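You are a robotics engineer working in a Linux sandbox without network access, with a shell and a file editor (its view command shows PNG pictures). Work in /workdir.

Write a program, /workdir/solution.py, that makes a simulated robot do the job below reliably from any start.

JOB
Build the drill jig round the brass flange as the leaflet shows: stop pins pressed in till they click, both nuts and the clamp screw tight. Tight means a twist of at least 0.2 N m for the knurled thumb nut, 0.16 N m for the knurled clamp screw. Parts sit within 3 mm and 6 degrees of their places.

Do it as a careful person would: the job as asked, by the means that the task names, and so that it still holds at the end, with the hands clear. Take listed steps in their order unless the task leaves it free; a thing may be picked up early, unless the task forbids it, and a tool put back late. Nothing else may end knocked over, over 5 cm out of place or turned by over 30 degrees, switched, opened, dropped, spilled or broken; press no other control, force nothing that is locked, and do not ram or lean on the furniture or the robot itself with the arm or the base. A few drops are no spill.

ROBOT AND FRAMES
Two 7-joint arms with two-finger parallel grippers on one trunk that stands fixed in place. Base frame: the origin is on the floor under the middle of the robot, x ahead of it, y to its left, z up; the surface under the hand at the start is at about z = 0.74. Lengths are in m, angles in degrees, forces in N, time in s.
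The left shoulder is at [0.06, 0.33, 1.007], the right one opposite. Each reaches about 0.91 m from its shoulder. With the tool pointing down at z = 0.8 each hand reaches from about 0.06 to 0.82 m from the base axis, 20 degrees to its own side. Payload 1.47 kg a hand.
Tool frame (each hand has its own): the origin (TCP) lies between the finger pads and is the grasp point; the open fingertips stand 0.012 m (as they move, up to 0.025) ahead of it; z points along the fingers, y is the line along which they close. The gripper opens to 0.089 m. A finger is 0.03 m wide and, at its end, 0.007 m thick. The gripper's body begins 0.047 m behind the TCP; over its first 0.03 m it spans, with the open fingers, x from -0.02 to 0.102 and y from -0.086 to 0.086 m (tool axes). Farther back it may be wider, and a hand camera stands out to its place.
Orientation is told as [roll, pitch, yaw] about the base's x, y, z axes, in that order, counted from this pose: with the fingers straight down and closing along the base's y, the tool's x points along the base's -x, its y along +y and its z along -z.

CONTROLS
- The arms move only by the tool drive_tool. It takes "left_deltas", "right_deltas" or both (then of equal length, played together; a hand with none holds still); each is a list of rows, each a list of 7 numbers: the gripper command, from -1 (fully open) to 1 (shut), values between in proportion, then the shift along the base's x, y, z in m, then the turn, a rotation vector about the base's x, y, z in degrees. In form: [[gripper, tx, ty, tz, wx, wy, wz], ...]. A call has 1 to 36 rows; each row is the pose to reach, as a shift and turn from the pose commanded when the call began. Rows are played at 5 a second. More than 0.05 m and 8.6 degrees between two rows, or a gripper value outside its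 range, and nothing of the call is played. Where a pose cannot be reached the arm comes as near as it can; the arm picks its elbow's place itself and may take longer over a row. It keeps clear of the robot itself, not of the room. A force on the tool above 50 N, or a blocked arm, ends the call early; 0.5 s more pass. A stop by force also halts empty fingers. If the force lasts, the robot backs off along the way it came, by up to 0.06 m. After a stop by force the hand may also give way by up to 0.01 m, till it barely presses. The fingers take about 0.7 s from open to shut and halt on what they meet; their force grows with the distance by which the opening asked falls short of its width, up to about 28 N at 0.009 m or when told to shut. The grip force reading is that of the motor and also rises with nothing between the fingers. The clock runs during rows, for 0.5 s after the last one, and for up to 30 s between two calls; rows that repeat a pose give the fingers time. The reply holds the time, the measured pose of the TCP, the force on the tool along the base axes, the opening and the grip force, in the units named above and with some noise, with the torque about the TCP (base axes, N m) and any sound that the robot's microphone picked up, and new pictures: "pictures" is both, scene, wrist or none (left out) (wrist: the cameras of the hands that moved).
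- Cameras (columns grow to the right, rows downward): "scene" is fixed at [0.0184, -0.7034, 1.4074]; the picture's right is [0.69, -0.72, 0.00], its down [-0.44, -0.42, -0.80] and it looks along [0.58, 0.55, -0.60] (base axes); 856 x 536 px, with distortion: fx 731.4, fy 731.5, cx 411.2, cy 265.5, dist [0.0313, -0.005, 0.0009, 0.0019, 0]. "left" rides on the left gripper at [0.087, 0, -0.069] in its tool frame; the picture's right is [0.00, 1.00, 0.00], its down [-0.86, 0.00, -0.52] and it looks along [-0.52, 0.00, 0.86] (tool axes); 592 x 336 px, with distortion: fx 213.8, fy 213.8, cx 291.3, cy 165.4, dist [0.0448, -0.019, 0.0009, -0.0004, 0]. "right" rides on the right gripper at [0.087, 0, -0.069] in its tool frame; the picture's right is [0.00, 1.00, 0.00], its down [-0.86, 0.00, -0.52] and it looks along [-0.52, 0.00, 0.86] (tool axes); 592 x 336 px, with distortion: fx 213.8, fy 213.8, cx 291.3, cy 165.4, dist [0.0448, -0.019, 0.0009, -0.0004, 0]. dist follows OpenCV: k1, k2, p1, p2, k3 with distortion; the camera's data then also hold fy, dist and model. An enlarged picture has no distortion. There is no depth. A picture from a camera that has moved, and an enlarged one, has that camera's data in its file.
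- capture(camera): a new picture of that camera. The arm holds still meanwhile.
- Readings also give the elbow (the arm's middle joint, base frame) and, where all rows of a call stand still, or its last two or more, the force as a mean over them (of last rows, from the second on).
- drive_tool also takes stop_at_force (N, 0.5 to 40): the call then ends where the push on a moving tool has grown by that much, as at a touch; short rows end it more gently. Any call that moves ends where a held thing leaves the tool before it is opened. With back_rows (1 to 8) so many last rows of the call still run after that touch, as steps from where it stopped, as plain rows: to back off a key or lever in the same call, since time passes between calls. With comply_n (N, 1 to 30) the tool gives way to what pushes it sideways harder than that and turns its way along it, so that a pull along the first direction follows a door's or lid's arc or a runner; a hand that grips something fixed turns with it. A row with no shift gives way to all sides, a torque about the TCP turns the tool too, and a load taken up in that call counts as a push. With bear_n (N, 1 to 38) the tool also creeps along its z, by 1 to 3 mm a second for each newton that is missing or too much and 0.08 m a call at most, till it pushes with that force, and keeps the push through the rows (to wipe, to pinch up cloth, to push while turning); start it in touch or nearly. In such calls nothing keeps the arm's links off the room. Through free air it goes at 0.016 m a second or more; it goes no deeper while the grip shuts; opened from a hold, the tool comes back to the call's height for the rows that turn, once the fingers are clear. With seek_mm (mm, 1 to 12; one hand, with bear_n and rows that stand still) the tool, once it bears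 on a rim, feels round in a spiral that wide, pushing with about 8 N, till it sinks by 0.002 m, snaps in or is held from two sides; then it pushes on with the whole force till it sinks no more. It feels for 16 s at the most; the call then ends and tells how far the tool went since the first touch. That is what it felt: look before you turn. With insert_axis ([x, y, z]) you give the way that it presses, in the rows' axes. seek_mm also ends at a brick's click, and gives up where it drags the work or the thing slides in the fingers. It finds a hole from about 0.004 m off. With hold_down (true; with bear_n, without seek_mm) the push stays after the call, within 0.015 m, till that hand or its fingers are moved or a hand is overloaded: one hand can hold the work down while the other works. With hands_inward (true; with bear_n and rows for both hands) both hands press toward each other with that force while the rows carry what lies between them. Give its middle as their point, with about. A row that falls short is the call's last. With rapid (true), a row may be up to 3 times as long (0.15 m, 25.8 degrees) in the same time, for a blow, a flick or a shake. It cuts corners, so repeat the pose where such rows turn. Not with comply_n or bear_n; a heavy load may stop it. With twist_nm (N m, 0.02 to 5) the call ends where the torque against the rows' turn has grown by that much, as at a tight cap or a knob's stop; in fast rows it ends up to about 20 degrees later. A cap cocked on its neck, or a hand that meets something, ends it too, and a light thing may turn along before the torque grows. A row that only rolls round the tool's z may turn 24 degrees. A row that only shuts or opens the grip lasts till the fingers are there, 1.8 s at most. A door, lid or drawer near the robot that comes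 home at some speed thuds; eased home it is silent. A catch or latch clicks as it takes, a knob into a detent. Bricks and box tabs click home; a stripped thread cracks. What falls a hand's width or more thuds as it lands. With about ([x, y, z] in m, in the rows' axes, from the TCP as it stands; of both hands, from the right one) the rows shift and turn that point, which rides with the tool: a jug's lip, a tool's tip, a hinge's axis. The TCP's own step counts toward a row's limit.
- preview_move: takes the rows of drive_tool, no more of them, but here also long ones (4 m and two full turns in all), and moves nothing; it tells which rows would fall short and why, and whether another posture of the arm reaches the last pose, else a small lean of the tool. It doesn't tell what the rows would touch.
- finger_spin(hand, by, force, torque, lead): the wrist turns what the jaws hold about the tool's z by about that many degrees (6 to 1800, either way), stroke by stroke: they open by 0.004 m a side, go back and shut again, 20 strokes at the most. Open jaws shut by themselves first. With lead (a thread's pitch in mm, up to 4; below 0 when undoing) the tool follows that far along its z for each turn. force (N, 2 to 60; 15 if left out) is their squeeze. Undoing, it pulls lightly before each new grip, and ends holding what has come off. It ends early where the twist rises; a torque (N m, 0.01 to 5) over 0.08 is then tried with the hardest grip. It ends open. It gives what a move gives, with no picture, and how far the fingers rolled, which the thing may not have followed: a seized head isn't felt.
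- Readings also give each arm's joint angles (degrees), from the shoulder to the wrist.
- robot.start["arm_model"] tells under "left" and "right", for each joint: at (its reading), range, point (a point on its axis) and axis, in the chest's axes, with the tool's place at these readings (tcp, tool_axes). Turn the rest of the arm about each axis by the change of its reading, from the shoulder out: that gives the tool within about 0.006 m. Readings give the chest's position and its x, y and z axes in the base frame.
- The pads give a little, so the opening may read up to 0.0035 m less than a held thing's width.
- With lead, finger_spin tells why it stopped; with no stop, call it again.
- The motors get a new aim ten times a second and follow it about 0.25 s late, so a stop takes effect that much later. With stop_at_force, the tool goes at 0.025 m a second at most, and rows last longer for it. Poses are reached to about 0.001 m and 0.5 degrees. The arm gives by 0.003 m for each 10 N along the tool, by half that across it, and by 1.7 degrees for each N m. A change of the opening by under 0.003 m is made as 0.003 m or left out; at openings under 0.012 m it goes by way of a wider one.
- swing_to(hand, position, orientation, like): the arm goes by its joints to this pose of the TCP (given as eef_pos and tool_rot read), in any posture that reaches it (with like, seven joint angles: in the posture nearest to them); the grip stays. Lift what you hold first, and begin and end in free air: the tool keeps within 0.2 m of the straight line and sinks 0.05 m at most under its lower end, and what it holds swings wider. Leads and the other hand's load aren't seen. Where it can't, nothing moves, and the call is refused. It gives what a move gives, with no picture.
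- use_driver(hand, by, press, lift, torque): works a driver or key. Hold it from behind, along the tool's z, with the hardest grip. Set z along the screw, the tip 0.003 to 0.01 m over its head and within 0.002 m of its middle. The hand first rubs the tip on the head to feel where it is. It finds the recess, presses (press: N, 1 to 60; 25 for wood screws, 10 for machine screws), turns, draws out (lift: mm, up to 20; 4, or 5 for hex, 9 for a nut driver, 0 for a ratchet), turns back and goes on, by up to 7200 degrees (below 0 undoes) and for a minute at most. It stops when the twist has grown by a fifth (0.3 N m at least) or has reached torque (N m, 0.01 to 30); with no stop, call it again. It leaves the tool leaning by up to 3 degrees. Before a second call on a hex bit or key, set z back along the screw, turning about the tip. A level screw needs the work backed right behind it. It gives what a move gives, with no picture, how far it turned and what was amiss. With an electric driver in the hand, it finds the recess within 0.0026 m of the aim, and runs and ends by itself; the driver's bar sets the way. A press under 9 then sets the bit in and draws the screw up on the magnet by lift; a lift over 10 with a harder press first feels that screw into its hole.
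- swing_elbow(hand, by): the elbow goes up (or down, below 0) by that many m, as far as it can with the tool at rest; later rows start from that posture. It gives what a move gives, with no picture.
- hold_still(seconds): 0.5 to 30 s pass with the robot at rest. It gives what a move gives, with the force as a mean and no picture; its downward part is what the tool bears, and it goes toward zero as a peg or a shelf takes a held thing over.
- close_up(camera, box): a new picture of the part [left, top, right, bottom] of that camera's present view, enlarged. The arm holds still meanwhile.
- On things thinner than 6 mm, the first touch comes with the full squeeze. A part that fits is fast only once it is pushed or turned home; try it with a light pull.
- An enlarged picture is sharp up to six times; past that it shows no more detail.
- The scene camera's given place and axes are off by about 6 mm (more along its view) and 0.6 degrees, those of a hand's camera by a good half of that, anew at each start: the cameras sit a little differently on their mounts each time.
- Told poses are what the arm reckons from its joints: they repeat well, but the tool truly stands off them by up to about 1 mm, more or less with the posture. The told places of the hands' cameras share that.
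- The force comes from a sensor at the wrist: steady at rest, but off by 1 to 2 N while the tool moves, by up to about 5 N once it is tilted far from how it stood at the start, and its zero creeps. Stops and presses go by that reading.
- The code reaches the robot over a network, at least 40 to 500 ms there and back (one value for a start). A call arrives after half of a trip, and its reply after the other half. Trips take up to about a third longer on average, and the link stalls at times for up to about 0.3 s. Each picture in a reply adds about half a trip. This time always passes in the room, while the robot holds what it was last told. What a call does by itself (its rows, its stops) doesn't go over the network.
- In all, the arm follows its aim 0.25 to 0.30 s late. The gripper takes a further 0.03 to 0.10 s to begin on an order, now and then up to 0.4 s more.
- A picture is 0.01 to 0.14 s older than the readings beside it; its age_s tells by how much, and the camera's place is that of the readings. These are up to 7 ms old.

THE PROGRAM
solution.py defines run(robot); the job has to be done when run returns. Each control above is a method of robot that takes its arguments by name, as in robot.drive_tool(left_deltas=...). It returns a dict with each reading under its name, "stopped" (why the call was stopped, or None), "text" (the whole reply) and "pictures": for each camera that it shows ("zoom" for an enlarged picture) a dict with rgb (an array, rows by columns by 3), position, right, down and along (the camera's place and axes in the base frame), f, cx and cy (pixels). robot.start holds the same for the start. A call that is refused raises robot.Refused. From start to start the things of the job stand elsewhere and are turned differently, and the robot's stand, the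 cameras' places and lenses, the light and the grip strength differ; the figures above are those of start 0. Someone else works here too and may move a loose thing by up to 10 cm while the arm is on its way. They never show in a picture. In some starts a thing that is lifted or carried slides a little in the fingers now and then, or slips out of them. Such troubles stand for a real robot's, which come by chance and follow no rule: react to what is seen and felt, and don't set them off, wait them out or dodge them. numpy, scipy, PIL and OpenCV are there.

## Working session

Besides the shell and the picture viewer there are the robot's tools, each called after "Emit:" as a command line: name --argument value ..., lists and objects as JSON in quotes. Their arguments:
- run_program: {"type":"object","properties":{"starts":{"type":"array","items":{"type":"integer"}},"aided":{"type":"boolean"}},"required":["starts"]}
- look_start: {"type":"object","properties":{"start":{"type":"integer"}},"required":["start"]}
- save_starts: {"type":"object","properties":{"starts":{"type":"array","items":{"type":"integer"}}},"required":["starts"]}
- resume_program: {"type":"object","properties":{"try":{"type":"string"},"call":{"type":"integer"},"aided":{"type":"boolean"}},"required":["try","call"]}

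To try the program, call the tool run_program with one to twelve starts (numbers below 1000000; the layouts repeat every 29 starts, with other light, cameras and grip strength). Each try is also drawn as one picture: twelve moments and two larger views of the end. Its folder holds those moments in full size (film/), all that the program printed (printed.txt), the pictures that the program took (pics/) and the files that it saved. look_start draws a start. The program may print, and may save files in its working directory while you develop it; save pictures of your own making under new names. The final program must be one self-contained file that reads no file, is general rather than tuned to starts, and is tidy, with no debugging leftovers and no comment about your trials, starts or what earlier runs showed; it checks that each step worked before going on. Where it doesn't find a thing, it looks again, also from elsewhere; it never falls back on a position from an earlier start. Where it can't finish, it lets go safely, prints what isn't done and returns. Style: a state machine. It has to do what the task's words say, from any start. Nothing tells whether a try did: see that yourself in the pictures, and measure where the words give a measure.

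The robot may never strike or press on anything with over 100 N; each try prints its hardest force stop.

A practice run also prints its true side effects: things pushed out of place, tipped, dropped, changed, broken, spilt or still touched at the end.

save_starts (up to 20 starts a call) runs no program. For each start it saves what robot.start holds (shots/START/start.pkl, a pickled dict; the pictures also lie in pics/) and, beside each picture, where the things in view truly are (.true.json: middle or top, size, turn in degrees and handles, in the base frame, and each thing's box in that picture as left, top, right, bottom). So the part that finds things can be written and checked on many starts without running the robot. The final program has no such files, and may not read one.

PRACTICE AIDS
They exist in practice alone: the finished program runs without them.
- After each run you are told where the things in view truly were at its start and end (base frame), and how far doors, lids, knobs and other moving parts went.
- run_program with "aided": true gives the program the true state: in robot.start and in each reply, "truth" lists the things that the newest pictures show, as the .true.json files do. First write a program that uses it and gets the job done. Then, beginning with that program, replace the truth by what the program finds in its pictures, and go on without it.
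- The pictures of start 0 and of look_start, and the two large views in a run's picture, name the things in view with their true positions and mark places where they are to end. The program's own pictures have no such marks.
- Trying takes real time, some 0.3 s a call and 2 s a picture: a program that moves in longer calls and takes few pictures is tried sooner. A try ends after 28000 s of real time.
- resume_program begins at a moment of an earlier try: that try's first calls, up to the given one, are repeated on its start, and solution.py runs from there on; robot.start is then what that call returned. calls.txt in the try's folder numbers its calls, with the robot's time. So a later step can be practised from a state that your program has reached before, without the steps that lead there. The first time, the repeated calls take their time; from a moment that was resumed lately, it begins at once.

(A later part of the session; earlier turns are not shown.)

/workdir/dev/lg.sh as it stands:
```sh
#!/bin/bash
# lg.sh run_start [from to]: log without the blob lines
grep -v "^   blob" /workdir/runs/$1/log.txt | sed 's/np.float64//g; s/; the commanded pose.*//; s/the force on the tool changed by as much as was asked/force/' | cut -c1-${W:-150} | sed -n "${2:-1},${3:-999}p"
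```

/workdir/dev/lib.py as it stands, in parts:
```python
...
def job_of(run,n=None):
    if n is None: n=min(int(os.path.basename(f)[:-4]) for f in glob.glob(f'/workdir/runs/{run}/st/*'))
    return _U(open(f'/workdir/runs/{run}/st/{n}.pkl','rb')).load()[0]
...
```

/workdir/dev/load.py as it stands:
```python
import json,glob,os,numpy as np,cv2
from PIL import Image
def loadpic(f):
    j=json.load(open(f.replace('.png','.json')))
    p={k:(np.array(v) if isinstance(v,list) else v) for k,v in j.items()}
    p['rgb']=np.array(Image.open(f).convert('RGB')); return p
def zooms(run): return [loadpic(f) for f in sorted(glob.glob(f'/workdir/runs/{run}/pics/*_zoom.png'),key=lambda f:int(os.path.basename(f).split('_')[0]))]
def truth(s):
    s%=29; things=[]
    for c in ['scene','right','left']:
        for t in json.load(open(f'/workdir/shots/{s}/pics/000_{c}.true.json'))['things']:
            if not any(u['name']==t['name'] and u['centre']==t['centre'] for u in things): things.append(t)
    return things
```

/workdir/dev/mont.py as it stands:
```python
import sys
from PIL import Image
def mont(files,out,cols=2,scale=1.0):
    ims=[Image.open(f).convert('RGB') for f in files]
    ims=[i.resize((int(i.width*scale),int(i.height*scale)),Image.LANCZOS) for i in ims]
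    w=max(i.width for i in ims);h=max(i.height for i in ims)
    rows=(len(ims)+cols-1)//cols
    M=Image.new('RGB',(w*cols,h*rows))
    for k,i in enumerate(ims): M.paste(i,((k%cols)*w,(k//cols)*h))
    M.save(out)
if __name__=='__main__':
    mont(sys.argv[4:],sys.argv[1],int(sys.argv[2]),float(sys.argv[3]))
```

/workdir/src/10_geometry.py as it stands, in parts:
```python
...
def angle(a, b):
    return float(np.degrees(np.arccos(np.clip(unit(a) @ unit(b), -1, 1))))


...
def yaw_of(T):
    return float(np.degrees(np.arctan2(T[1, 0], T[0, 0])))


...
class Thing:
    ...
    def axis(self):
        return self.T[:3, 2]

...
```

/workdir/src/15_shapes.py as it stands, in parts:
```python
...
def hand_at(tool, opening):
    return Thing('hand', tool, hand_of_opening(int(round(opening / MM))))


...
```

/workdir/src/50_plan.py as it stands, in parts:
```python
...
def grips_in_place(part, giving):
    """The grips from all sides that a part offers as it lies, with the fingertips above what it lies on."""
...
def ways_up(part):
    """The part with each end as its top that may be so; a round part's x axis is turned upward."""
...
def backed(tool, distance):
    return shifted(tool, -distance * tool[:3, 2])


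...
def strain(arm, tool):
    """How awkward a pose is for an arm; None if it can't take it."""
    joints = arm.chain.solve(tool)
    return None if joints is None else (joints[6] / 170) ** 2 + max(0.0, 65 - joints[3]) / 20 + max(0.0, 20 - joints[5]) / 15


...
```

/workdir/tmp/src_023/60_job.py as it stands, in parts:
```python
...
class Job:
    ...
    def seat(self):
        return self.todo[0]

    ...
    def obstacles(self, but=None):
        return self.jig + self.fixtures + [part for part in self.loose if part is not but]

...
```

```bash
cd /workdir && grep "found" runs/025_start100/log.txt | grep -o "('p[ai][dl][a-z]*', [^)]*)" | tr '\n' ' '; echo; cat dev/lib.py; cat dev/t_why.py; cat dev/t_seq.py; ls runs/025_start100/st
```

```text
('pillar', [0.693, -0.007, 0.778], 0, 0.74) ('pad', [0.839, 0.114, 0.747], 0, 0.66) ('pillar', [0.702, -0.065, 0.759], 120, 0.46) ('pad', [0.84, 0.116, 0.747], 0, 0.66) ('pillar', [0.694, -0.006, 0.778], 0, 0.62) ('pillar', [0.702, -0.064, 0.758], 115, 0.59) ('pillar', [0.692, -0.006, 0.778], 0, 0.71) ('pad', [0.893, 0.13, 0.747], 0, 0.68) ('pillar', [0.702, -0.065, 0.759], 120, 0.47) ('pillar', [0.703, -0.065, 0.757], 120, 0.71) ('pillar', [0.694, -0.006, 0.778], 0, 0.62) ('pad', [0.894, 0.131, 0.747], 0, 0.69) ('pillar', [0.693, -0.006, 0.778], 0, 0.69) ('pillar', [0.702, -0.066, 0.759], 121, 0.51) ('pad', [0.894, 0.129, 0.747], 0, 0.65) ('pillar', [0.703, -0.065, 0.756], 120, 0.72) ('pillar', [0.694, -0.006, 0.778], 0, 0.62) ('pad', [0.891, 0.283, 0.753], 132, 0.57) ('pillar', [0.693, -0.007, 0.778], 0, 0.73) ('pillar', [0.702, -0.066, 0.759], 121, 0.5) ('pad', [0.894, 0.129, 0.747], 0, 0.64) ('pillar', [0.703, -0.065, 0.756], 120, 0.72) ('pillar', [0.693, -0.006, 0.778], 0, 0.61) ('pad', [0.895, 0.131, 0.747], 0, 0.67) ('pillar',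 [0.693, -0.005, 0.778], 0, 0.67) ('pillar', [0.702, -0.065, 0.759], 122, 0.49) ('pad', [0.894, 0.283, 0.75], 135, 0.55) 
# loads the production modules into one namespace, plus offline helpers
import os,sys,glob,time
os.environ.setdefault('OMP_NUM_THREADS','1');os.environ.setdefault('OPENBLAS_NUM_THREADS','1')
sys.path.insert(0,'/workdir/dev')
for _f in sorted(glob.glob('/workdir/src/*.py')): exec(compile(open(_f).read(),_f,'exec'))
from load import loadpic,zooms,truth
from PIL import Image
np.set_printoptions(precision=3,suppress=True,linewidth=170)
TOLD={'right':pose([0.08642,0.00057,-0.0689],np.array([[0,1,0],[-0.85598,0,-0.51702],[-0.51702,0,0.85598]]).T),'left':pose([0.08635,-0.00075,-0.06872],np.array([[0,1,0],[-0.85598,0,-0.51702],[-0.51702,0,0.85598]]).T)}
def offview(p,corr,side,w=0.089):
    v=View(p,corr,side,None);v.hand=hand_at(v.told@inverse(TOLD[side]),w);return v
def survey(s):
    run=os.path.basename([d for d in glob.glob(f'/workdir/runs/01[0-9]_start{s}')+glob.glob(f'/workdir/runs/sv_start{s}') if len(glob.glob(d+'/pics/*_zoom.png'))==32][-1])
    corr={'left':np.eye(4),'right':np.eye(4)}
    sides=['right']*2+['left']*2+['right']*6+['left']*4;Z=zooms(run)
    return [offview(p,corr,sd) for p,sd in zip([stitched(Z[k:k+4]) for k in range(0,24,4)]+Z[24:],sides)],corr
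def overlay(v,things,s=1,blockers=(),box=None,col=(0,255,0),gamma=1):
    im=(255*(v.rgb/255.)**gamma).astype(np.uint8)
    im=cv2.resize(im,None,fx=s,fy=s,interpolation=cv2.INTER_CUBIC if s>=1 else cv2.INTER_AREA)
    for t in things:
        for u in v.outline(t,[b for b in blockers if b is not t])[1]: cv2.circle(im,tuple(np.round(((u+.5)*s-.5)*16).astype(int).tolist()),8,col,-1,cv2.LINE_AA,4)
    return im
def sheet(ims,f='/workdir/tmp/a.png',cols=3):
    ims=list(ims);h=max(i.shape[0] for i in ims);w=max(i.shape[1] for i in ims)
    ims=[np.pad(i,((0,h-i.shape[0]),(0,w-i.shape[1]),(0,0))) for i in ims]
    while len(ims)%cols: ims.append(ims[0]*0)
    Image.fromarray(np.vstack([np.hstack(ims[i:i+cols]) for i in range(0,len(ims),cols)])).save(f)
def cs(c): return np.r_[c[:3,3]*1000,np.degrees(rotvec(c[:3,:3]))].round(2)
def calibrated(s):
    import pickle
    V,corr=survey(s);f=f'/workdir/tmp/cal/{s}.pkl'
    if not os.path.exists(f):
        b=[t for t in truth(s) if t['name']=='jig base'][0];R=[6,5,4,3,2,1.5,1,0.7]
        base=calibrate(Thing('base',flat_pose([*b['centre'][:2],0.74],b['yaw'])),V[6:10],R,True);l=calibrate(base,V[10:12],R,False)
        os.makedirs('/workdir/tmp/cal',exist_ok=True);pickle.dump((base.T,dict(corr),base.score,l.score),open(f,'wb'))
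    T,c,*sc=pickle.load(open(f,'rb'));corr.update(c);return V,Thing('base',T,score=sc[0])
def mosaic(V,z=0.75,x=(0.25,0.97),y=(0.33,-0.67),step=0.001):
    X,Y=np.meshgrid(np.arange(*x,step),np.arange(*y,-step));P=np.stack([X,Y,0*X+z],-1)
    out=np.zeros(X.shape+(3,),np.uint8);best=np.zeros(X.shape)+9
    for v in V:
        uv=v.project(P).astype(np.float32);d=np.linalg.norm(P-v.camera[:3,3],axis=2);m=v.holds(uv,1)&(d<best)
        out[m]=cv2.remap(v.rgb,uv,None,1)[m];best[m]=d[m]
    return out
import pickle as _pk
class _U(_pk.Unpickler):
    def find_class(s,m,n): return globals()[n] if m=='lib' else super().find_class(m,n)
def job_of(run,n=None):
    if n is None: n=min(int(os.path.basename(f)[:-4]) for f in glob.glob(f'/workdir/runs/{run}/st/*'))
    return _U(open(f'/workdir/runs/{run}/st/{n}.pkl','rb')).load()[0]
def pics_of(run):
    """call number -> (file, side, opening)"""
    fs=sorted(glob.glob(f'/workdir/runs/{run}/pics/*_zoom.png'),key=lambda f:int(os.path.basename(f).split('_')[0]))
    out={};w={'left':.089,'right':.089};k=0
    import re
    for l in open(f'/workdir/runs/{run}/moves.txt'):
        a=l.split()
        if a[1]=='close_up':
            if k<len(fs): out[int(a[0])]=(fs[k],a[2],w[a[2]])
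            k+=1
        else:
            m=re.search(r'\] (0\.\d+) \[',l)
            if m: w[a[2]]=float(m.group(1))
    return out
def view_of(run,n,corr=None):
    f,side,w=pics_of(run)[n];return offview(loadpic(f),corr or job_of(run).rig.corrections,side,w)
def surveys_of(run):
    """list of (first call, last call) of the surveys in a run"""
    L=[l.split() for l in open(f'/workdir/runs/{run}/log.txt') if ' t=' in l and ' r=' in l]
    return [(int(a[1]),int(b[1])) for a,b in zip(L,L[1:]) if a[0]=='survey']
def survey_of(run,k=0,corr=None):
    a,b=surveys_of(run)[k];P=pics_of(run);ns=[n for n in P if a<n<=b];corr=corr or job_of(run).rig.corrections
    return [offview(stitched([loadpic(P[n][0]) for n in ns[i:i+4]]),corr,P[ns[i]][1],P[ns[i]][2]) for i in range(0,len(ns)-3,4)]
import lib
from lib import *
from t_parts import scene
import pickle,types,collections
lib.log=lambda *a,**k:None
ORDER=[s.kind for s in SEATS]
def setup(s,kind):
    job=Job(types.SimpleNamespace(start=pickle.load(open(f'/workdir/shots/{s}/start.pkl','rb'))));B=job.bench
    sc=scene(s);B.base=sc[0];B.fixtures=[x for x in sc if x.kind in('low tray','high tray','rack','leaflet','rest')];B.loose=[x for x in sc[1:] if x not in B.fixtures]
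    while job.seat.kind!=kind:
        B.loose=[p for p in B.loose if p.kind!=job.seat.kind]
        p=Thing(job.seat.kind,job.seat_pose);B.loose.append(p);B.mount(p,job.todo.pop(0))
    job.stale=False
    return job
if __name__=='__main__':
  for a in sys.argv[1:]:
    s,kind,x=a.split(':');job=setup(int(s),kind);B=job.bench
    part=min([p for p in B.loose if p.kind==kind],key=lambda p:abs(p.middle[0]-float(x)));O=B.obstacles(part)
    print(a,part.middle,'axis',part.axis.round(2),'yaw %.0f'%yaw_of(part.T),'foot %.1f'%((part.skin[:,2].min()-TABLE)*1000),[(o.kind,round(o.gap(part.skin,.05)*1000,1)) for o in O if o.gap(part.skin,.05)<.03])
    for arm in(job.right,job.left):
        end=ways_up(part)[0];G=grips_in_place(end,False);c=collections.Counter()
        for g in G:
            tool=end.T@g.T;h=hand_at(tool,g.width).skin
            hit=[o.kind for o in O if o.gap(h,.002)<=.0007]+['table']*bool(h[:,2].min()-TABLE<=.0007)
            if not hit: hit=['open:'+o.kind for o in O if min(o.gap(hand_at(backed(tool,b),min(.089,g.width+.007)).skin,.002) for b in(0,.02,.04,.06))<=.0007]
            if strain(arm,tool) is None: c['reach']+=1
            elif hit: c[','.join(hit)]+=1
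            elif strain(arm,backed(tool,.06)) is None: c['reach2']+=1
            else: c['ok']+=1
        print('   ',arm.side,len(G),dict(c.most_common(7)),'ok',c['ok'])
import lib
from lib import *
from t_parts import scene
import pickle,types,re
lib.log=lambda *a,**k:None
for s in map(int,sys.argv[1:]):
    t=time.time();job=Job(types.SimpleNamespace(start=pickle.load(open(f'/workdir/shots/{s}/start.pkl','rb'))));B=job.bench
    sc=scene(s);B.base=sc[0];B.fixtures=[x for x in sc if x.kind in('low tray','high tray','rack','leaflet','rest')];B.loose=[x for x in sc[1:] if x not in B.fixtures]
    job.stale=False;out=[]
    for arm in(job.left,job.right):
        for T in stands_near(arm,B.base.middle,0.12 if arm is job.left else 0.03):
            if arm.chain.solve(T) is None: out.append('NEAR?'+arm.side)
    while job.todo:
        tag=job.seat.kind[:3]+':';n=0
        try:
            while True:
                job.choose();e=job.errand;B.loose.remove(job.wanted);n+=1
                if e.spot is None or n>4: break
                tag+='r'+e.arm.side[0].upper()+'%.0f '%(e.cost-5.5);B.loose.append(e.part.at(e.spot))
            g=e.taking or e.grip;tag+='g%.0f'%(e.cost-3) if e.taking else 'd%.0f'%e.cost
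            job.right.load=e.part.at(inverse(g.T));job.right.pinch=g;job.choose_heading()
            tool=job.seated_tool();room=gap(hand_at(raised(tool,.003),min(.089,g.width+.007)).skin,B.obstacles(),.004)/MM
            if room<1.4: tag+='(room %.1f)'%room
            if job.seat.kind in TIGHT: tag+='j%.0f'%job.right.chain.solve(tool)[6]
        except Trouble as x:
            tag+=' !!'+str(x)+str([(p.middle.round(3).tolist(),round(angle(p.axis,UP))) for p in B.loose if p.kind==job.seat.kind])
        p=Thing(job.seat.kind,job.seat_pose);B.loose.append(p);B.mount(p,job.todo.pop(0));job.right.load=None
        if '!!' in tag or 'room 0.[0-7]' in tag or any(float(x)>3.5 for x in re.findall(r'[dgRL](\d+)',tag)) or tag.count(' r')>0: out.append(tag)
    print(s,' | '.join(out),round(time.time()-t),flush=True)
100.pkl
135.pkl
142.pkl
158.pkl
165.pkl
194.pkl
201.pkl
319.pkl
326.pkl
356.pkl
363.pkl
433.pkl
492.pkl
68.pkl
93.pkl
```

View /workdir/runs/025_start100/film.png

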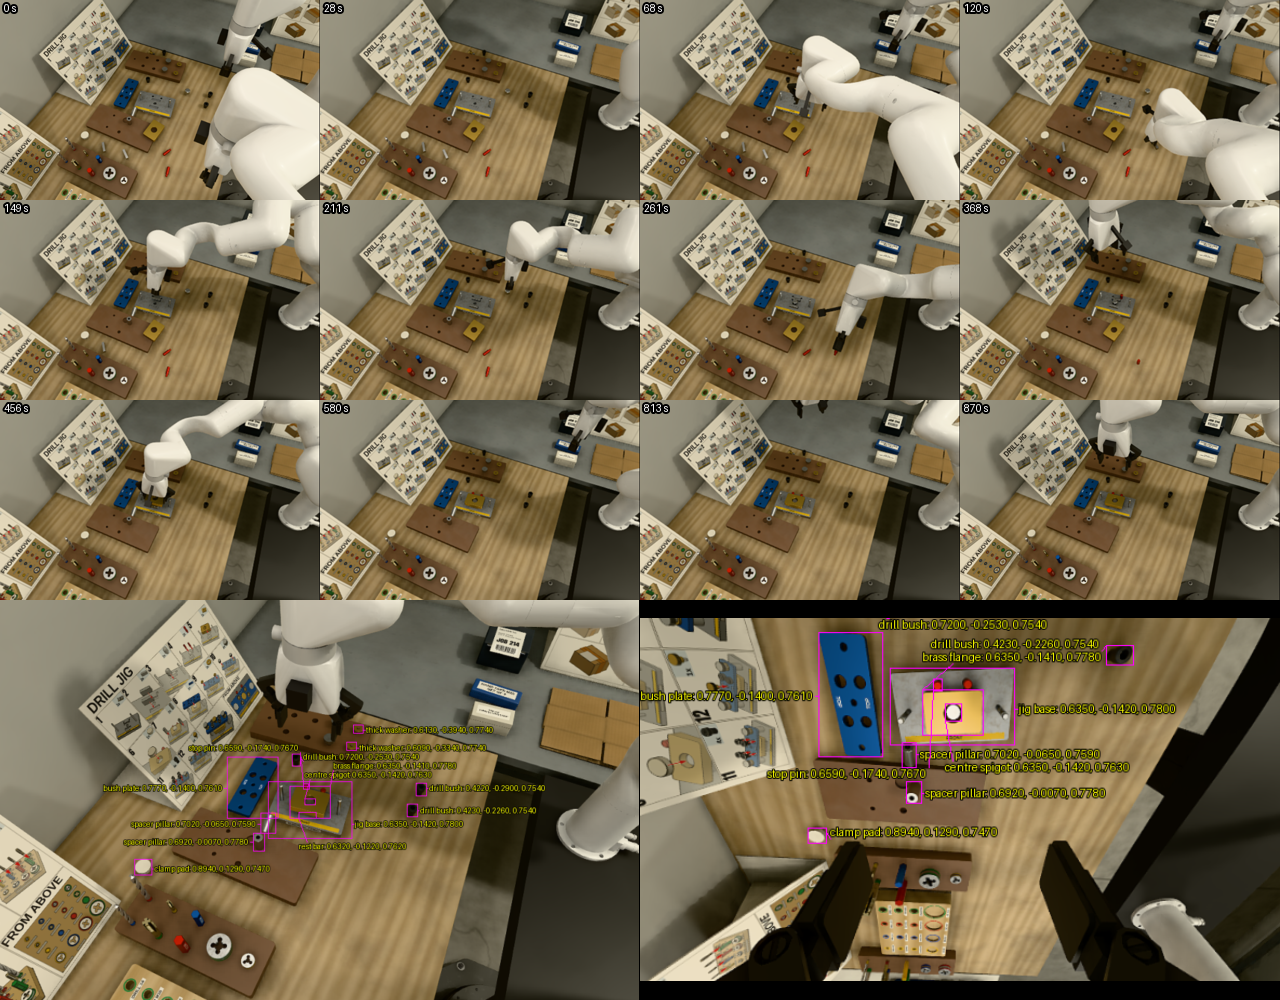

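```bash
cd /workdir/dev && cat > t_why2.py <<'E'
import lib
from lib import *
import collections
lib.log=lambda *a,**k:None
def why(job,part):
    B=job.bench;O=B.obstacles(part)
    print(part.middle,'axis',part.axis.round(2),[(o.kind,round(o.gap(part.skin,.1)*1000,1)) for o in O if o.gap(part.skin,.1)<.08])
    for arm in(job.right,job.left):
        end=ways_up(part)[0];G=grips_in_place(end,False);c=collections.Counter()
        for g in G:
            tool=end.T@g.T;h=hand_at(tool,g.width).skin
            if strain(arm,tool) is None: c['reach']+=1;continue
            hit=[o.kind for o in O if o.gap(h,.002)<=.0007]+['table']*bool(h[:,2].min()-TABLE<=.0007)
            if not hit: hit=['open:'+o.kind for o in O if min(o.gap(hand_at(backed(tool,b),min(.089,g.width+.007)).skin,.002) for b in(0,.02,.04,.06))<=.0007]
            if hit: c[','.join(hit)]+=1
            elif strain(arm,backed(tool,.06)) is None: c['reach2']+=1
            else: c['ok']+=1
        print('   ',arm.side,len(G),dict(c.most_common(7)),'ok',c['ok'],'tilts',collections.Counter(round(angle((end.T@g.T)[:3,2],-UP)) for g in G))
if __name__=='__main__':
    job=job_of(sys.argv[1],int(sys.argv[2]))
    print([(f.kind,f.T[:3,3].round(3),round(yaw_of(f.T))) for f in job.bench.fixtures])
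    for p in job.bench.loose:
        if p.kind==job.seat.kind: why(job,p)
E
python t_why2.py 025_start100 433
```

```text
[('low tray', array([0.715, 0.017, 0.74 ]), 0), ('high tray', array([ 0.726, -0.355,  0.74 ]), 4), ('rack', array([0.715, 0.212, 0.74 ]), 0), ('leaflet', array([ 0.902, -0.23 ,  0.74 ]), 0), ('leaflet', array([0.89 , 0.417, 0.74 ]), 0), ('rest', array([ 0.778, -0.14 ,  0.756]), 93)]
[0.893 0.13  0.747] axis [-0. -0.  1.] [('low tray', np.float64(47.7)), ('rack', np.float64(32.7)), ('leaflet', np.float64(59.7))]
    right 816 {'reach': 816} ok 0 tilts Counter({0: 240, 15: 240, 30: 192, 45: 144})
    left 816 {'reach': 801, 'rack': 9, 'rack,table': 6} ok 0 tilts Counter({0: 240, 15: 240, 30: 192, 45: 144})
```

```bash
cd /workdir && for s in 111 113 88 89 93; do echo == $s; W=190 dev/lg.sh 025_start$s | grep -v "^   found\|^   bases" | grep -B4 -A8 "have not closed" | grep -v "^recover\|^choose\|^survey\|^take_stock"; done; head -3 runs/025_start100/calls.txt | cut -c1-300;  sed -n 300,303p runs/025_start100/calls.txt | cut -c1-300
```

```text
== 111
   relay left 6.40 [0.6545, 0.0815, 0.755] 0 tilt 0 24.0mm 
fetch 222 t=289 r=753 spigot
   part True [1.9, -0.4, -0.0, 0.1, 0.0, 0.0] 0.82 o015
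   stereo [0.0, -0.0, 0.0, 0.0, -0.0, 0.0] 0.45 o016
spigot: the fingers have not closed on the spigot as they should
   give left 6.60 [0.5588, 0.0788, 0.752] 90 tilt 0 24.0mm 
fetch 291 t=352 r=863 spigot
   part True [0.0, 0.0, -0.2, -0.0, 0.1, -1.0] 0.78 o017
== 113
   direct right 0.0mm [0.6263, -0.2632, 0.754] 0 tilt 0 21.0mm 
fetch 633 t=1369 r=5662 drill bush 3
   part True [-0.3, 0.2, -0.4, -0.0, -0.0, -0.0] 0.86 o082
   stereo [-0.0, -0.0, -0.0, 0.0, -0.0, -0.0] 0.48 o083
drill bush 3: the fingers have not closed on the bush as they should
   relay right 7.40 [0.7277, -0.2795, 0.7496] 80 tilt 5 21.0mm 
fetch 702 t=1458 r=5817 drill bush 3
   part True [-0.7, 0.2, -1.0, 0.1, 0.3, 0.5] 0.75 o084
== 88
   direct right 0.0mm [0.7305, -0.391, 0.754] 0 tilt 0 21.0mm 
fetch 556 t=1120 r=3653 drill bush 2
   part True [-0.2, -0.2, -0.7, -0.1, 0.1, 0.0] 0.85 o079
   stereo [-0.2, 0.0, -0.4, 0.0, -0.0, 0.0] 0.44 o080
drill bush 2: the fingers have not closed on the bush as they should
   direct right 0.0mm [0.3396, -0.437, 0.754] 0 tilt 0 21.0mm 
fetch 625 t=1196 r=3803 drill bush 2
   part True [-0.2, -0.1, 0.0, -0.1, -0.0, -0.0] 0.86 o081
== 89
   direct right 1.70 [0.6209, -0.2719, 0.748] 0 tilt 0 10.0mm 
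fetch 93 t=129 r=366 rest bar 2
   part True [-0.0, 0.1, -0.3, 0.3, -0.9, 0.7] 0.76 o006
   stereo [0.0, 0.1, 0.1, -0.2, -0.7, -0.2] 0.50 o007
rest bar 2: the fingers have not closed on the bar as they should
   direct right 2.60 [0.6179, -0.2134, 0.748] 0 tilt 0 10.0mm 
fetch 162 t=184 r=459 rest bar 2
   part True [-0.5, -0.3, -0.5, 0.3, 0.1, -0.3] 0.75 o008
== 93
   direct right 2.30 [0.1701, 0.2481, 0.7471] 12 tilt 12 10.0mm 
fetch 178 t=220 r=564 rest bar 2
   part False [-1.3, -0.2, 0.3, 0.1, 0.8, 8.0] 0.52 o009
   stereo [-0.1, 0.1, 0.2, 0.1, -0.9, 0.7] 0.53 o010
rest bar 2: the fingers have not closed on the bar as they should
   direct right 0.50 [0.361, -0.0297, 0.748] 0 tilt 0 10.0mm 
fetch 248 t=295 r=684 rest bar 2
   part True [-0.3, -0.2, 0.4, -0.4, 0.1, 0.0] 0.67 o011
1 3.7 s swing_to
2 7.0 s swing_to
3 7.1 s preview_move
300 376.4 s drive_tool
301 376.4 s close_up
302 377.9 s drive_tool
303 380.3 s drive_tool
```

```bash
cd /workdir && W=170 dev/lg.sh 025_start93 | grep -v "^   bases\|^recover\|^choose\|^take_stock\|^accept" | sed -n 14,62p; grep found runs/025_start93/log.txt | head -4 | while read l; do echo "$l" | grep -o "('bar', [^)]*)" | tr '\n' ' '; echo; done; python dev/mont.py tmp/a.png 3 0.7 runs/025_start93/o00{6,7,8,9}.jpg runs/025_start111/o01{5,6}.jpg
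```

```text
   load bar [0.2, -0.1, 0.1, 0.1, 0.8, 0.1] 0.82 o004
   base [-0.2, 0.3, -0.0, -0.0, 0.0, 0.1] 0.71 
insert 85 t=122 r=391 rest bar 1
   down 1.2mm [-0.1, -0.3, 1.2] [0.3, -0.1, 1.2]mm 
   push 5 1.6mm [0.8, -0.1, 4.2] [0.0, 0.3, 1.0]mm 
check 90 t=131 r=405 rest bar 1
   seated [0.1597, 0.7038, 0.9833] 0.68 False o005
   relay right 10.60 [0.6479, -0.0558, 0.748] 0 tilt 0 40.0mm 
fetch 93 t=134 r=422 rest bar 2
   part True [0.3, -0.6, -0.7, 1.3, -0.3, -0.6] 0.74 o006
   stereo [0.0, -0.0, -0.0, 0.1, 0.0, 0.0] 0.81 
set_down 101 t=149 r=442 rest bar 2
   load bar [-0.1, 0.1, -0.1, -0.1, 0.3, 0.2] 0.76 o007
   direct right 0.10 [0.3608, -0.0296, 0.748] 0 tilt 0 10.0mm 
fetch 108 t=160 r=462 rest bar 2
   part True [-0.2, 1.3, -0.9, 0.1, -1.3, 0.7] 0.74 o008
   stereo [-0.3, -0.1, -0.4, -0.9, 0.3, -0.1] 0.68 
rest bar 2: the bar has slipped from the fingers
survey 118 t=173 r=477 rest bar 2
   found [('plate', [0.702, -0.183, 0.761], 0, 0.53), ('nut', [0.55, -0.373, 0.773], 0, 0.72), ('spigot', [0.592, -0.084, 0.755], 0, 0.7), ('nut', [0.55, -0.433, 0.773], 
   direct right 2.30 [0.1701, 0.2481, 0.7471] 12 tilt 12 10.0mm 
fetch 178 t=220 r=564 rest bar 2
   part False [-1.3, -0.2, 0.3, 0.1, 0.8, 8.0] 0.52 o009
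   stereo [-0.1, 0.1, 0.2, 0.1, -0.9, 0.7] 0.53 o010
rest bar 2: the fingers have not closed on the bar as they should
survey 188 t=247 r=596 rest bar 2
   found [('plate', [0.702, -0.183, 0.761], 0, 0.52), ('nut', [0.55, -0.433, 0.773], 0, 0.73), ('flange', [0.475, -0.011, 0.766], 0, 0.71), ('nut', [0.549, -0.372, 0.773]
   direct right 0.50 [0.361, -0.0297, 0.748] 0 tilt 0 10.0mm 
fetch 248 t=295 r=684 rest bar 2
   part True [-0.3, -0.2, 0.4, -0.4, 0.1, 0.0] 0.67 o011
   stereo [0.4, 0.0, -0.2, 0.6, 0.8, 0.0] 0.71 
bring 257 t=318 r=714 rest bar 2
   elbow 1.08 0.21 
   load bar [-0.2, 0.1, 0.2, -0.1, 0.8, -0.1] 0.70 o012
   base [0.1, 0.1, 0.1, -0.0, 0.0, 0.1] 0.76 
   load bar [0.1, 0.1, -0.1, -0.2, -0.3, 0.2] 0.78 o013
   base [-0.1, 0.1, -0.1, -0.0, 0.0, 0.0] 0.76 
insert 265 t=329 r=738 rest bar 2
   down 0.6mm [-0.1, 0.1, 0.7] [0.5, 0.2, 0.6]mm 
   push 5 1.6mm [0.0, 0.2, 5.4] [0.0, 0.0, 0.6]mm 
check 270 t=337 r=755 rest bar 2
   seated [0.57, 0.37, 0.48] 0.63 False o014
   direct right 0.0mm [0.5919, -0.0839, 0.755] 0 tilt 0 24.0mm 
fetch 273 t=340 r=759 spigot
   part True [-0.1, 0.1, -0.0, -0.0, 0.1, 0.0] 0.74 o015
   stereo [-0.1, -0.1, -0.3, -0.0, -0.0, 0.0] 0.79 
bring 281 t=349 r=774 spigot
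   load spigot [-0.2, -0.2, 0.5, -0.1, 0.6, 0.0] 0.78 o016
   base [-0.0, -0.4, -0.0, -0.0, -0.0, -0.1] 0.79 
('bar', [0.459, -0.087, 0.748], 0, 0.65) ('bar', [0.648, -0.056, 0.748], 0, 0.61) 
('bar', [0.17, 0.248, 0.747], 12, 0.54) 
('bar', [0.361, -0.03, 0.748], 0, 0.66) 
```

View /workdir/tmp/a.png

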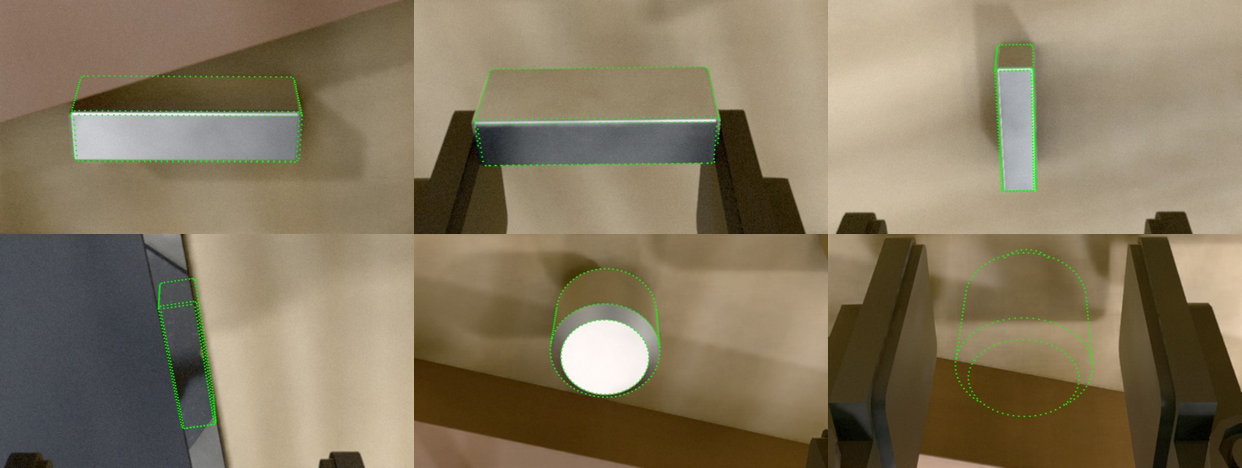

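```bash
cd /workdir && for s in 89 93; do echo == $s; W=170 dev/lg.sh 025_start$s | grep -v "^   found\|^   bases\|^   base" | grep -B7 -A12 "not caught"; done; echo == 113;  W=170 dev/lg.sh 025_start113 | grep -v "^   found\|^   bases" | grep -B15 -A9 "would not go in" | head -70
```

```text
== 89
   load nut [0.2, -0.2, -0.5, 0.1, -0.1, -0.0] 0.86 o063
   load nut [0.0, -0.0, -0.2, 0.0, 0.0, 0.0] 0.90 o064
insert 523 t=636 r=1453 thumb nut 1
start_thread 524 t=637 r=1455 thumb nut 1
   touch [-0.1, -0.0, 7.1]mm [0.4, 0.2, 1.0] 
   push 3 0.8mm [0.3, -0.4, 3.9] [-0.0, 0.1, 7.1]mm 
   turned 146.00 [0.5, -0.1, 7.0]mm [-0.3, 0.2, 5.7] [-0.1, 0.05, 0.01] 
thumb nut 1: the nut has not caught its thread
bring 530 t=654 r=1621 thumb nut 1
   load nut [0.4, 0.0, 0.0, -1.9, -4.4, 0.0] 0.83 o065
   load nut [0.2, -0.1, 0.1, 0.5, -0.3, -0.0] 0.86 o066
insert 538 t=664 r=1651 thumb nut 1
start_thread 539 t=666 r=1655 thumb nut 1
   touch [0.4, -0.5, 6.2]mm [-0.4, 0.3, 0.7] 
   push 3 0.8mm [2.5, -1.3, 1.7] [0.3, -0.4, 6.2]mm 
   turned 146.80 [0.5, 1.9, 5.2]mm [1.4, 2.2, 2.6] [-0.04, -0.14, 0.04] 
tighten 546 t=683 r=1824 thumb nut 1
   spun 910.00 None 2.4mm 
   spun 900.00 None 0.3mm 
   spun 1.00 the twist at the wrist rose to the torque asked for 0.2mm 
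== 93
   load nut [0.3, -0.2, -0.7, 0.3, 0.2, -0.0] 0.83 o068
   load nut [0.1, -0.3, -0.5, 0.2, -0.1, -0.0] 0.85 o069
insert 636 t=930 r=2965 thumb nut 2
start_thread 637 t=931 r=2967 thumb nut 2
   touch [0.2, 0.1, 7.1]mm [0.4, -0.1, 0.6] 
   push 3 0.8mm [0.9, 0.0, 3.3] [0.2, 0.0, 7.1]mm 
   turned 135.50 [0.1, -0.7, 6.7]mm [-0.1, 1.7, 4.5] [-0.05, 0.13, 0.01] 
thumb nut 2: the nut has not caught its thread
bring 643 t=948 r=3075 thumb nut 2
   load nut [0.4, -0.3, 0.1, -1.8, -5.6, -0.0] 0.83 o070
   load nut [0.0, -0.2, 0.3, 0.0, 0.0, -0.0] 0.84 o071
insert 651 t=959 r=3105 thumb nut 2
start_thread 652 t=960 r=3109 thumb nut 2
   touch [0.9, -0.3, 6.4]mm [0.5, 0.4, 1.3] 
   push 3 0.8mm [5.0, -0.1, 1.7] [0.8, -0.3, 6.4]mm 
   turned 136.20 [0.1, 1.8, 5.2]mm [5.3, 2.1, -0.2] [0.12, 0.11, 0.0] 
tighten 659 t=977 r=3227 thumb nut 2
   spun 940.00 None 2.6mm 
   spun 849.00 the twist at the wrist rose to the torque asked for -1.1mm 
check 663 t=1109 r=3826 thumb nut 2
== 113
   base [-0.2, 0.1, -0.1, -0.0, -0.0, 0.2] 0.63 
   load washer [-0.3, 0.1, -0.4, -0.1, 0.4, -0.0] 0.88 o058
   base [0.0, -0.0, -0.0, 0.0, -0.0, 0.1] 0.56 
insert 456 t=797 r=2029 washer 2
   down 3.0mm [0.0, -0.4, 0.4] [0.4, 0.1, 3.0]mm 
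   push 5 1.2mm [-0.1, 0.3, 4.9] [-0.1, -0.2, 2.9]mm 
   down 3.0mm [0.1, -0.1, 0.5] [-0.1, -0.2, 3.0]mm 
   push 5 1.6mm [-0.3, 0.1, 5.1] [0.1, 0.2, 2.9]mm 
   down 3.0mm [-0.1, -0.2, 0.3] [0.1, 0.3, 3.0]mm 
   push 5 2.0mm [-0.2, 0.3, 4.9] [0.0, 0.2, 2.9]mm 
   down 3.0mm [0.2, -0.2, 0.7] [-0.5, -0.1, 3.0]mm 
   push 5 2.4mm [-1.7, -0.3, 5.7] [0.0, 0.4, 2.9]mm 
   push 10 0.0mm [0.5, 1.0, 7.5] [-0.5, 0.3, 2.9]mm 
   push 15 0.0mm [0.0, 1.6, 13.3] [-0.6, 0.3, 2.9]mm 
   push 15 0.0mm [-0.7, 0.9, 15.3] [-0.6, 0.3, 2.9]mm 
washer 2: the washer would not go in
bring 473 t=832 r=2545 washer 2
   load washer [-0.4, -0.1, -0.3, -0.1, 0.4, -0.0] 0.89 o059
   base [0.1, 0.2, -0.1, 0.0, 0.0, -0.1] 0.58 
   load washer [0.1, -0.2, -0.1, -0.0, 0.2, -0.0] 0.89 o060
   base [0.1, 0.0, 0.1, 0.0, -0.0, -0.3] 0.56 
insert 480 t=837 r=2566 washer 2
   down 9.7mm [-0.4, -0.3, -0.3] [-0.4, 0.2, 9.7]mm 
   push 5 1.6mm [-0.1, 0.1, -0.1] [-0.5, -0.6, 7.2]mm 
   down 2.7mm [-0.3, -0.1, -0.1] [-0.4, -0.5, 2.7]mm 
   push 5 1.6mm [-2.1, 0.2, 5.3] [-0.4, -0.4, 2.5]mm 
   down 2.7mm [-0.3, -0.1, 0.5] [-0.4, -0.4, 2.7]mm 
   push 5 2.0mm [-2.3, 0.0, 5.5] [-0.4, 0.0, 2.5]mm 
   down 2.6mm [-3.1, -0.4, 1.4] [-0.4, 0.0, 2.6]mm 
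   push 5 2.4mm [-1.7, 1.1, 3.8] [-0.4, 0.2, 2.8]mm 
   push 10 0.0mm [-1.2, 0.0, 9.4] [-0.8, 0.2, 2.6]mm 
   push 15 0.0mm [-1.3, 0.5, 13.7] [-1.1, 0.0, 2.5]mm 
   push 15 0.0mm [-1.6, 0.4, 15.6] [-1.1, 0.0, 2.5]mm 
washer 2: the washer would not go in
bring 497 t=873 r=3040 washer 2
   load washer [0.0, 0.0, -0.0, -0.0, 0.2, -0.0] 0.88 o061
   base [0.1, 0.1, 0.1, 0.0, 0.0, 0.0] 0.59 
   load washer [-0.1, -0.2, -0.0, -0.0, -0.3, -0.0] 0.89 o062
   base [-0.1, -0.1, 0.2, 0.0, -0.0, -0.2] 0.54 o063
insert 504 t=878 r=3063 washer 2
   down 9.5mm [0.0, 0.0, 0.2] [-0.2, -0.1, 9.5]mm 
   push 5 1.6mm [-0.8, -0.1, 0.0] [-0.7, 0.0, 6.8]mm 
   down 2.5mm [0.1, -0.1, 0.6] [-0.5, 0.1, 2.5]mm 
```

```bash
cd /workdir && for s in 88 89 91 93 97 99 102 107 111 112 113; do echo -n "$s: "; grep -h "spun\|touch " runs/025_start$s/log.txt | sed 's/the twist at the wrist rose to the torque asked for/TQ/; s/   spun//; s/   touch \[[-0-9.]*, [-0-9.]*,/ | t/; s/\]mm.*//; s/degrees//' | cut -c1-50 | tr '\n' ' '; echo " snaps $(grep -c snap runs/025_start$s/log.txt)  $(tail -1 runs/025_start$s/log.txt)"; done; grep -h heard runs/025_*/log.txt | sed 's/.*\[//' | sort | uniq -c
```

```text
88:  | t 5.6  900.00 None 1.9mm   900.00 None -1.3mm   21.00 TQ -1.3mm   | t 7.5  950.00 None 2.5mm   849.00 TQ 0.6mm   | t 11.1  940.00 None 5.3mm   920.00 None 2.0mm   40.00 TQ 2.0mm   snaps 2  end 785 cpu 120 real 5297 mem 317
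89:  | t 7.1  | t 6.2  910.00 None 2.4mm   900.00 None 0.3mm   1.00 TQ 0.2mm   | t 6.7  920.00 None 3.6mm   900.00 None 0.5mm   1.00 TQ 0.6mm   | t 7.4  930.00 None 3.7mm   890.00 None -0.1mm   41.00 TQ 0.2mm   snaps 2  end 736 cpu 94 real 4702 mem 313
91:  | t 6.5  940.00 None 3.7mm   848.00 TQ 2.3mm   | t 6.3  910.00 None 2.9mm   900.00 None 0.1mm   9.00 TQ 0.1mm   | t 7.6  950.00 None 3.8mm   900.00 None 2.6mm   1.00 TQ 2.5mm   snaps 2  end 781 cpu 144 real 5364 mem 295
93:  | t 6.6  900.00 None 3.4mm   900.00 None 0.2mm   1.00 TQ -0.2mm   | t 7.1  | t 6.4  940.00 None 2.6mm   849.00 TQ -1.1mm   | t 8.7  940.00 None 4.4mm   900.00 None 1.3mm   84.00 TQ 1.3mm   snaps 2  end 906 cpu 130 real 5388 mem 331
97:  | t 5.7  950.00 None 0.7mm   848.00 TQ -3.0mm   | t 6.2  940.00 None 2.2mm   872.00 TQ -0.8mm   | t 7.6  930.00 None 2.9mm   900.00 None 0.2mm   1.00 TQ 0.2mm   snaps 2  end 687 cpu 91 real 4766 mem 277
99:  | t 5.6  950.00 None 0.9mm   851.00 TQ -2.7mm   | t 7.0  940.00 None 3.1mm   851.00 TQ 1.4mm   | t 7.7  920.00 None 4.0mm   900.00 None 1.0mm   41.00 TQ 0.8mm   snaps 2  end 1235 cpu 114 real 5340 mem 334
102:  | t 6.7  930.00 None 3.4mm   865.00 TQ 0.7mm   | t 6.1  950.00 None 3.8mm   848.00 TQ 2.0mm   | t 7.6  920.00 None 5.4mm   900.00 None 3.8mm   63.00 TQ 3.7mm   snaps 2  end 864 cpu 141 real 5081 mem 324
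107:  | t 6.1  930.00 None 2.2mm   848.00 TQ -2.2mm   | t 6.4  940.00 None 2.1mm   880.00 None -0.3mm   10.00 TQ -0.4mm   | t 11.0  940.00 None 3.6mm   900.00 None 1.6mm   20.00 TQ 1.5mm   snaps 2  end 804 cpu 172 real 5108 mem 325
111:  | t 6.6  910.00 None 0.9mm   900.00 None -1.7mm   10.00 TQ -1.8mm   | t 6.9  940.00 None 2.0mm   880.00 None -1.2mm   20.00 TQ -1.3mm   | t 7.5  940.00 None 3.4mm   900.00 None 0.4mm   1.00 TQ 0.7mm   snaps 2  end 825 cpu 133 real 4987 mem 325
112:  | t 6.4  940.00 None 1.7mm   838.00 TQ -2.2mm   | t 6.4  940.00 None 2.8mm   849.00 TQ -1.1mm   | t 7.8  930.00 None 2.3mm   900.00 None -1.3mm   1.00 TQ -1.1mm   snaps 2  end 674 cpu 95 real 4922 mem 277
113:  | t 6.1  910.00 None 1.8mm   858.00 TQ -1.7mm   | t 6.3  950.00 None 2.1mm   848.00 TQ -1.9mm   | t 7.0  930.00 None 4.0mm   890.00 None 1.3mm   40.00 TQ 1.6mm   snaps 2  end 854 cpu 116 real 7314 mem 314
     24 'heard: snap']
      1 'heard: thud']
```

```bash
cd /workdir && W=170 dev/lg.sh 025_start91 | grep -v "^   found\|^   bases\|^   base\|^recover\|^take_st" | grep -B12 -A12 "to be had"; grep found runs/025_start91/log.txt | while read l; do echo "$l" | grep -o "('bush', [^)]*)" | tr '\n' ' '; echo; done; grep -l thud runs/025_*/log.txt; for s in 88 89 91 93 97 100 102 107 111 112 113; do echo -n "$s: "; grep -h "^[a-z 0-9]*: " runs/025_start$s/log.txt | cut -c1-60 | uniq | tr '\n' ';'; echo; done
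```

```text
   stereo [0.2, -0.1, 0.3, -0.4, -0.1, 0.0] 0.80 
bring 630 t=1270 r=3996 drill bush 3
   load bush [0.0, -0.3, 0.1, -0.2, -0.0, -0.0] 0.90 o085
   holder [0.1, -0.0, -0.2, 0.0, 0.2, -0.2] 0.85 
   load bush [-0.0, -0.5, -0.0, -0.2, -0.0, -0.0] 0.88 o086
   holder [0.0, -0.1, -0.2, 0.1, 0.1, -0.1] 0.82 
insert 637 t=1276 r=4017 drill bush 3
   down 0.1mm [0.0, -0.1, 0.7] [0.4, 0.4, 0.1]mm 
check 640 t=1284 r=4043 drill bush 3
   seated [0.24, -0.11, 0.17] 0.92 False o087
accept 643 t=1287 r=4049 drill bush 3
choose 643 t=1287 r=4049 drill bush 4
drill bush 4: no bush is to be had
choose 645 t=1290 r=4054 drill bush 4
survey 645 t=1290 r=4054 drill bush 4
choose 692 t=1336 r=4148 drill bush 4
   direct right 0.20 [0.6764, -0.4687, 0.754] 0 tilt 0 21.0mm 
fetch 692 t=1336 r=4149 drill bush 4
   part True [-0.8, 0.6, -0.4, 0.0, 0.0, 0.0] 0.89 o088
   stereo [0.1, 0.0, 0.0, 0.0, 0.0, 0.0] 0.89 
bring 701 t=1366 r=4188 drill bush 4
   load bush [0.4, -0.1, 0.0, -0.1, 0.0, -0.0] 0.80 o089
   holder [-0.0, 0.1, -0.1, -0.0, 0.1, 0.0] 0.84 
   load bush [-0.0, -0.4, 0.2, 0.0, -0.1, -0.0] 0.87 o090
   holder [-0.0, 0.0, 0.2, -0.0, 0.0, -0.0] 0.84 
('bush', [0.662, -0.178, 0.754], 0, 0.81) ('bush', [0.607, -0.135, 0.754], 0, 0.8) ('bush', [0.597, -0.203, 0.754], 0, 0.78) 
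('bush', [0.676, -0.469, 0.754], 0, 0.76) 
runs/025_start107/log.txt
88: drill bush 2: the fingers have not closed on the bush as the;
89: rest bar 2: the fingers have not closed on the bar as they s;thumb nut 1: the nut has not caught its thread;
91: drill bush 4: no bush is to be had;
93: rest bar 2: the bar has slipped from the fingers;rest bar 2: the fingers have not closed on the bar as they s;thumb nut 2: the nut has not caught its thread;clamp screw: the screw has slipped from the fingers;
97: 
100: stop pin 2: the pin has slipped from the fingers;clamp pad: the pad is not where it was;clamp pad: no pad is to be had;
102: rest bar 2: the bar has slipped from the fingers;rest bar 2: the bar is not where it was;
107: rest bar 2: the bar has slipped from the fingers;
111: rest bar 2: the bar has slipped from the fingers;spigot: the fingers have not closed on the spigot as they sh;
112: 
113: washer 2: the washer would not go in;drill bush 3: the fingers have not closed on the bush as the;
```

```bash
cd /workdir && for s in 102 107 111 100; do echo == $s; W=130 dev/lg.sh 025_start$s | grep -v "^   found\|^   bases\|^   base\|^recover\|^take_st\|^choose\|^accept" | grep -B7 -A7 "slipped"; done
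```

```text
== 102
   stereo [0.3, -0.2, 0.5, -0.0, -0.4, 0.0] 0.79 
set_down 121 t=174 r=542 rest bar 2
   load bar [-0.3, -0.3, 0.3, -0.3, -0.1, -0.3] 0.77 o010
   direct right 0.10 [0.3356, -0.0308, 0.748] 0 tilt 0 10.0mm 
fetch 128 t=184 r=561 rest bar 2
   part True [0.9, -1.2, 0.4, 0.7, -0.2, -0.4] 0.85 o011
   stereo [0.1, 0.2, 0.5, 0.4, 0.4, -0.0] 0.80 
rest bar 2: the bar has slipped from the fingers
survey 140 t=201 r=584 rest bar 2
   relay right 7.60 [0.6029, -0.1829, 0.7658] 0 tilt 0 40.0mm 
fetch 200 t=251 r=687 rest bar 2
   part True [3.7, -0.6, -0.0, -0.4, 0.0, 0.8] 0.33 o012
rest bar 2: the bar is not where it was
survey 205 t=279 r=717 rest bar 2
   direct right 0.60 [0.3353, -0.0314, 0.748] 0 tilt 0 10.0mm 
== 107
   part True [-0.0, -1.2, -0.6, 1.4, 0.5, 0.3] 0.71 o009
   stereo [-0.0, 0.0, -0.1, 0.7, 0.6, 0.0] 0.77 
hand_over 121 t=174 r=606 rest bar 2
   given [-0.6, 1.8, -0.3, 1.8, -1.1, -0.6] 0.72 o010
   stereo [0.4, -0.6, 0.5, 0.5, -0.8, -0.3] 0.66 
bring 134 t=194 r=645 rest bar 2
   ! 136 ['heard: thud']
rest bar 2: the bar has slipped from the fingers
survey 138 t=200 r=655 rest bar 2
   give left 3.90 [0.471, -0.0702, 0.745] 90 tilt 0 40.0mm 
fetch 198 t=247 r=757 rest bar 2
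   part True [-0.5, -0.6, -0.6, 0.2, 0.0, 0.2] 0.84 o011
   stereo [-0.1, -0.3, 0.7, 0.5, 0.0, -0.0] 0.84 
hand_over 208 t=281 r=799 rest bar 2
   given [-1.9, 2.0, -1.3, 1.5, 0.9, 0.6] 0.65 o012
== 111
set_down 104 t=149 r=506 rest bar 2
   load bar [-0.0, -0.2, -0.0, -0.0, -0.0, 0.3] 0.82 o008
   direct right 0.10 [0.36, -0.0544, 0.748] 0 tilt 0 10.0mm 
fetch 111 t=160 r=526 rest bar 2
   part True [-0.5, 0.2, -0.1, 0.6, 0.0, -0.0] 0.82 o009
   stereo [0.2, 0.2, 0.3, 0.3, -0.9, -0.2] 0.74 
bring 120 t=173 r=544 rest bar 2
rest bar 2: the bar has slipped from the fingers
survey 124 t=178 r=552 rest bar 2
   give left 3.80 [0.3622, -0.0827, 0.745] 90 tilt 0 40.0mm 
fetch 184 t=227 r=642 rest bar 2
   part True [0.9, 0.4, -0.2, 0.3, 0.3, -1.3] 0.78 o010
   stereo [-0.0, 0.1, -0.3, 0.5, -0.0, -0.3] 0.80 
hand_over 194 t=254 r=679 rest bar 2
   given [-0.9, -0.6, 0.3, -0.7, -1.7, -1.9] 0.86 o011
== 100
check 220 t=295 r=802 stop pin 1
   seated [0.92, -0.52, 2.36] 0.83 True o023
   give left 5.30 [0.5019, 0.0429, 0.7459] 90 tilt 0 12.0mm 
fetch 223 t=298 r=807 stop pin 2
   part True [0.4, 1.3, -0.6, -0.2, 0.1, 0.7] 0.82 o024
   stereo [-0.1, 0.1, -0.0, 0.0, -0.0, 0.1] 0.84 
hand_over 233 t=312 r=830 stop pin 2
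stop pin 2: the pin has slipped from the fingers
survey 237 t=321 r=847 stop pin 2
   give left 4.60 [0.4466, 0.0649, 0.759] 180 tilt 0 12.0mm 
fetch 295 t=362 r=922 stop pin 2
   part True [-1.1, 0.0, -0.3, -0.1, -0.1, 0.0] 0.86 o025
   stereo [-0.3, 0.0, -0.6, -0.0, -0.1, 0.0] 0.87 
hand_over 306 t=383 r=945 stop pin 2
   given [-0.9, 0.4, -2.4, -0.0, 0.0, -0.1] 0.80 o026
```

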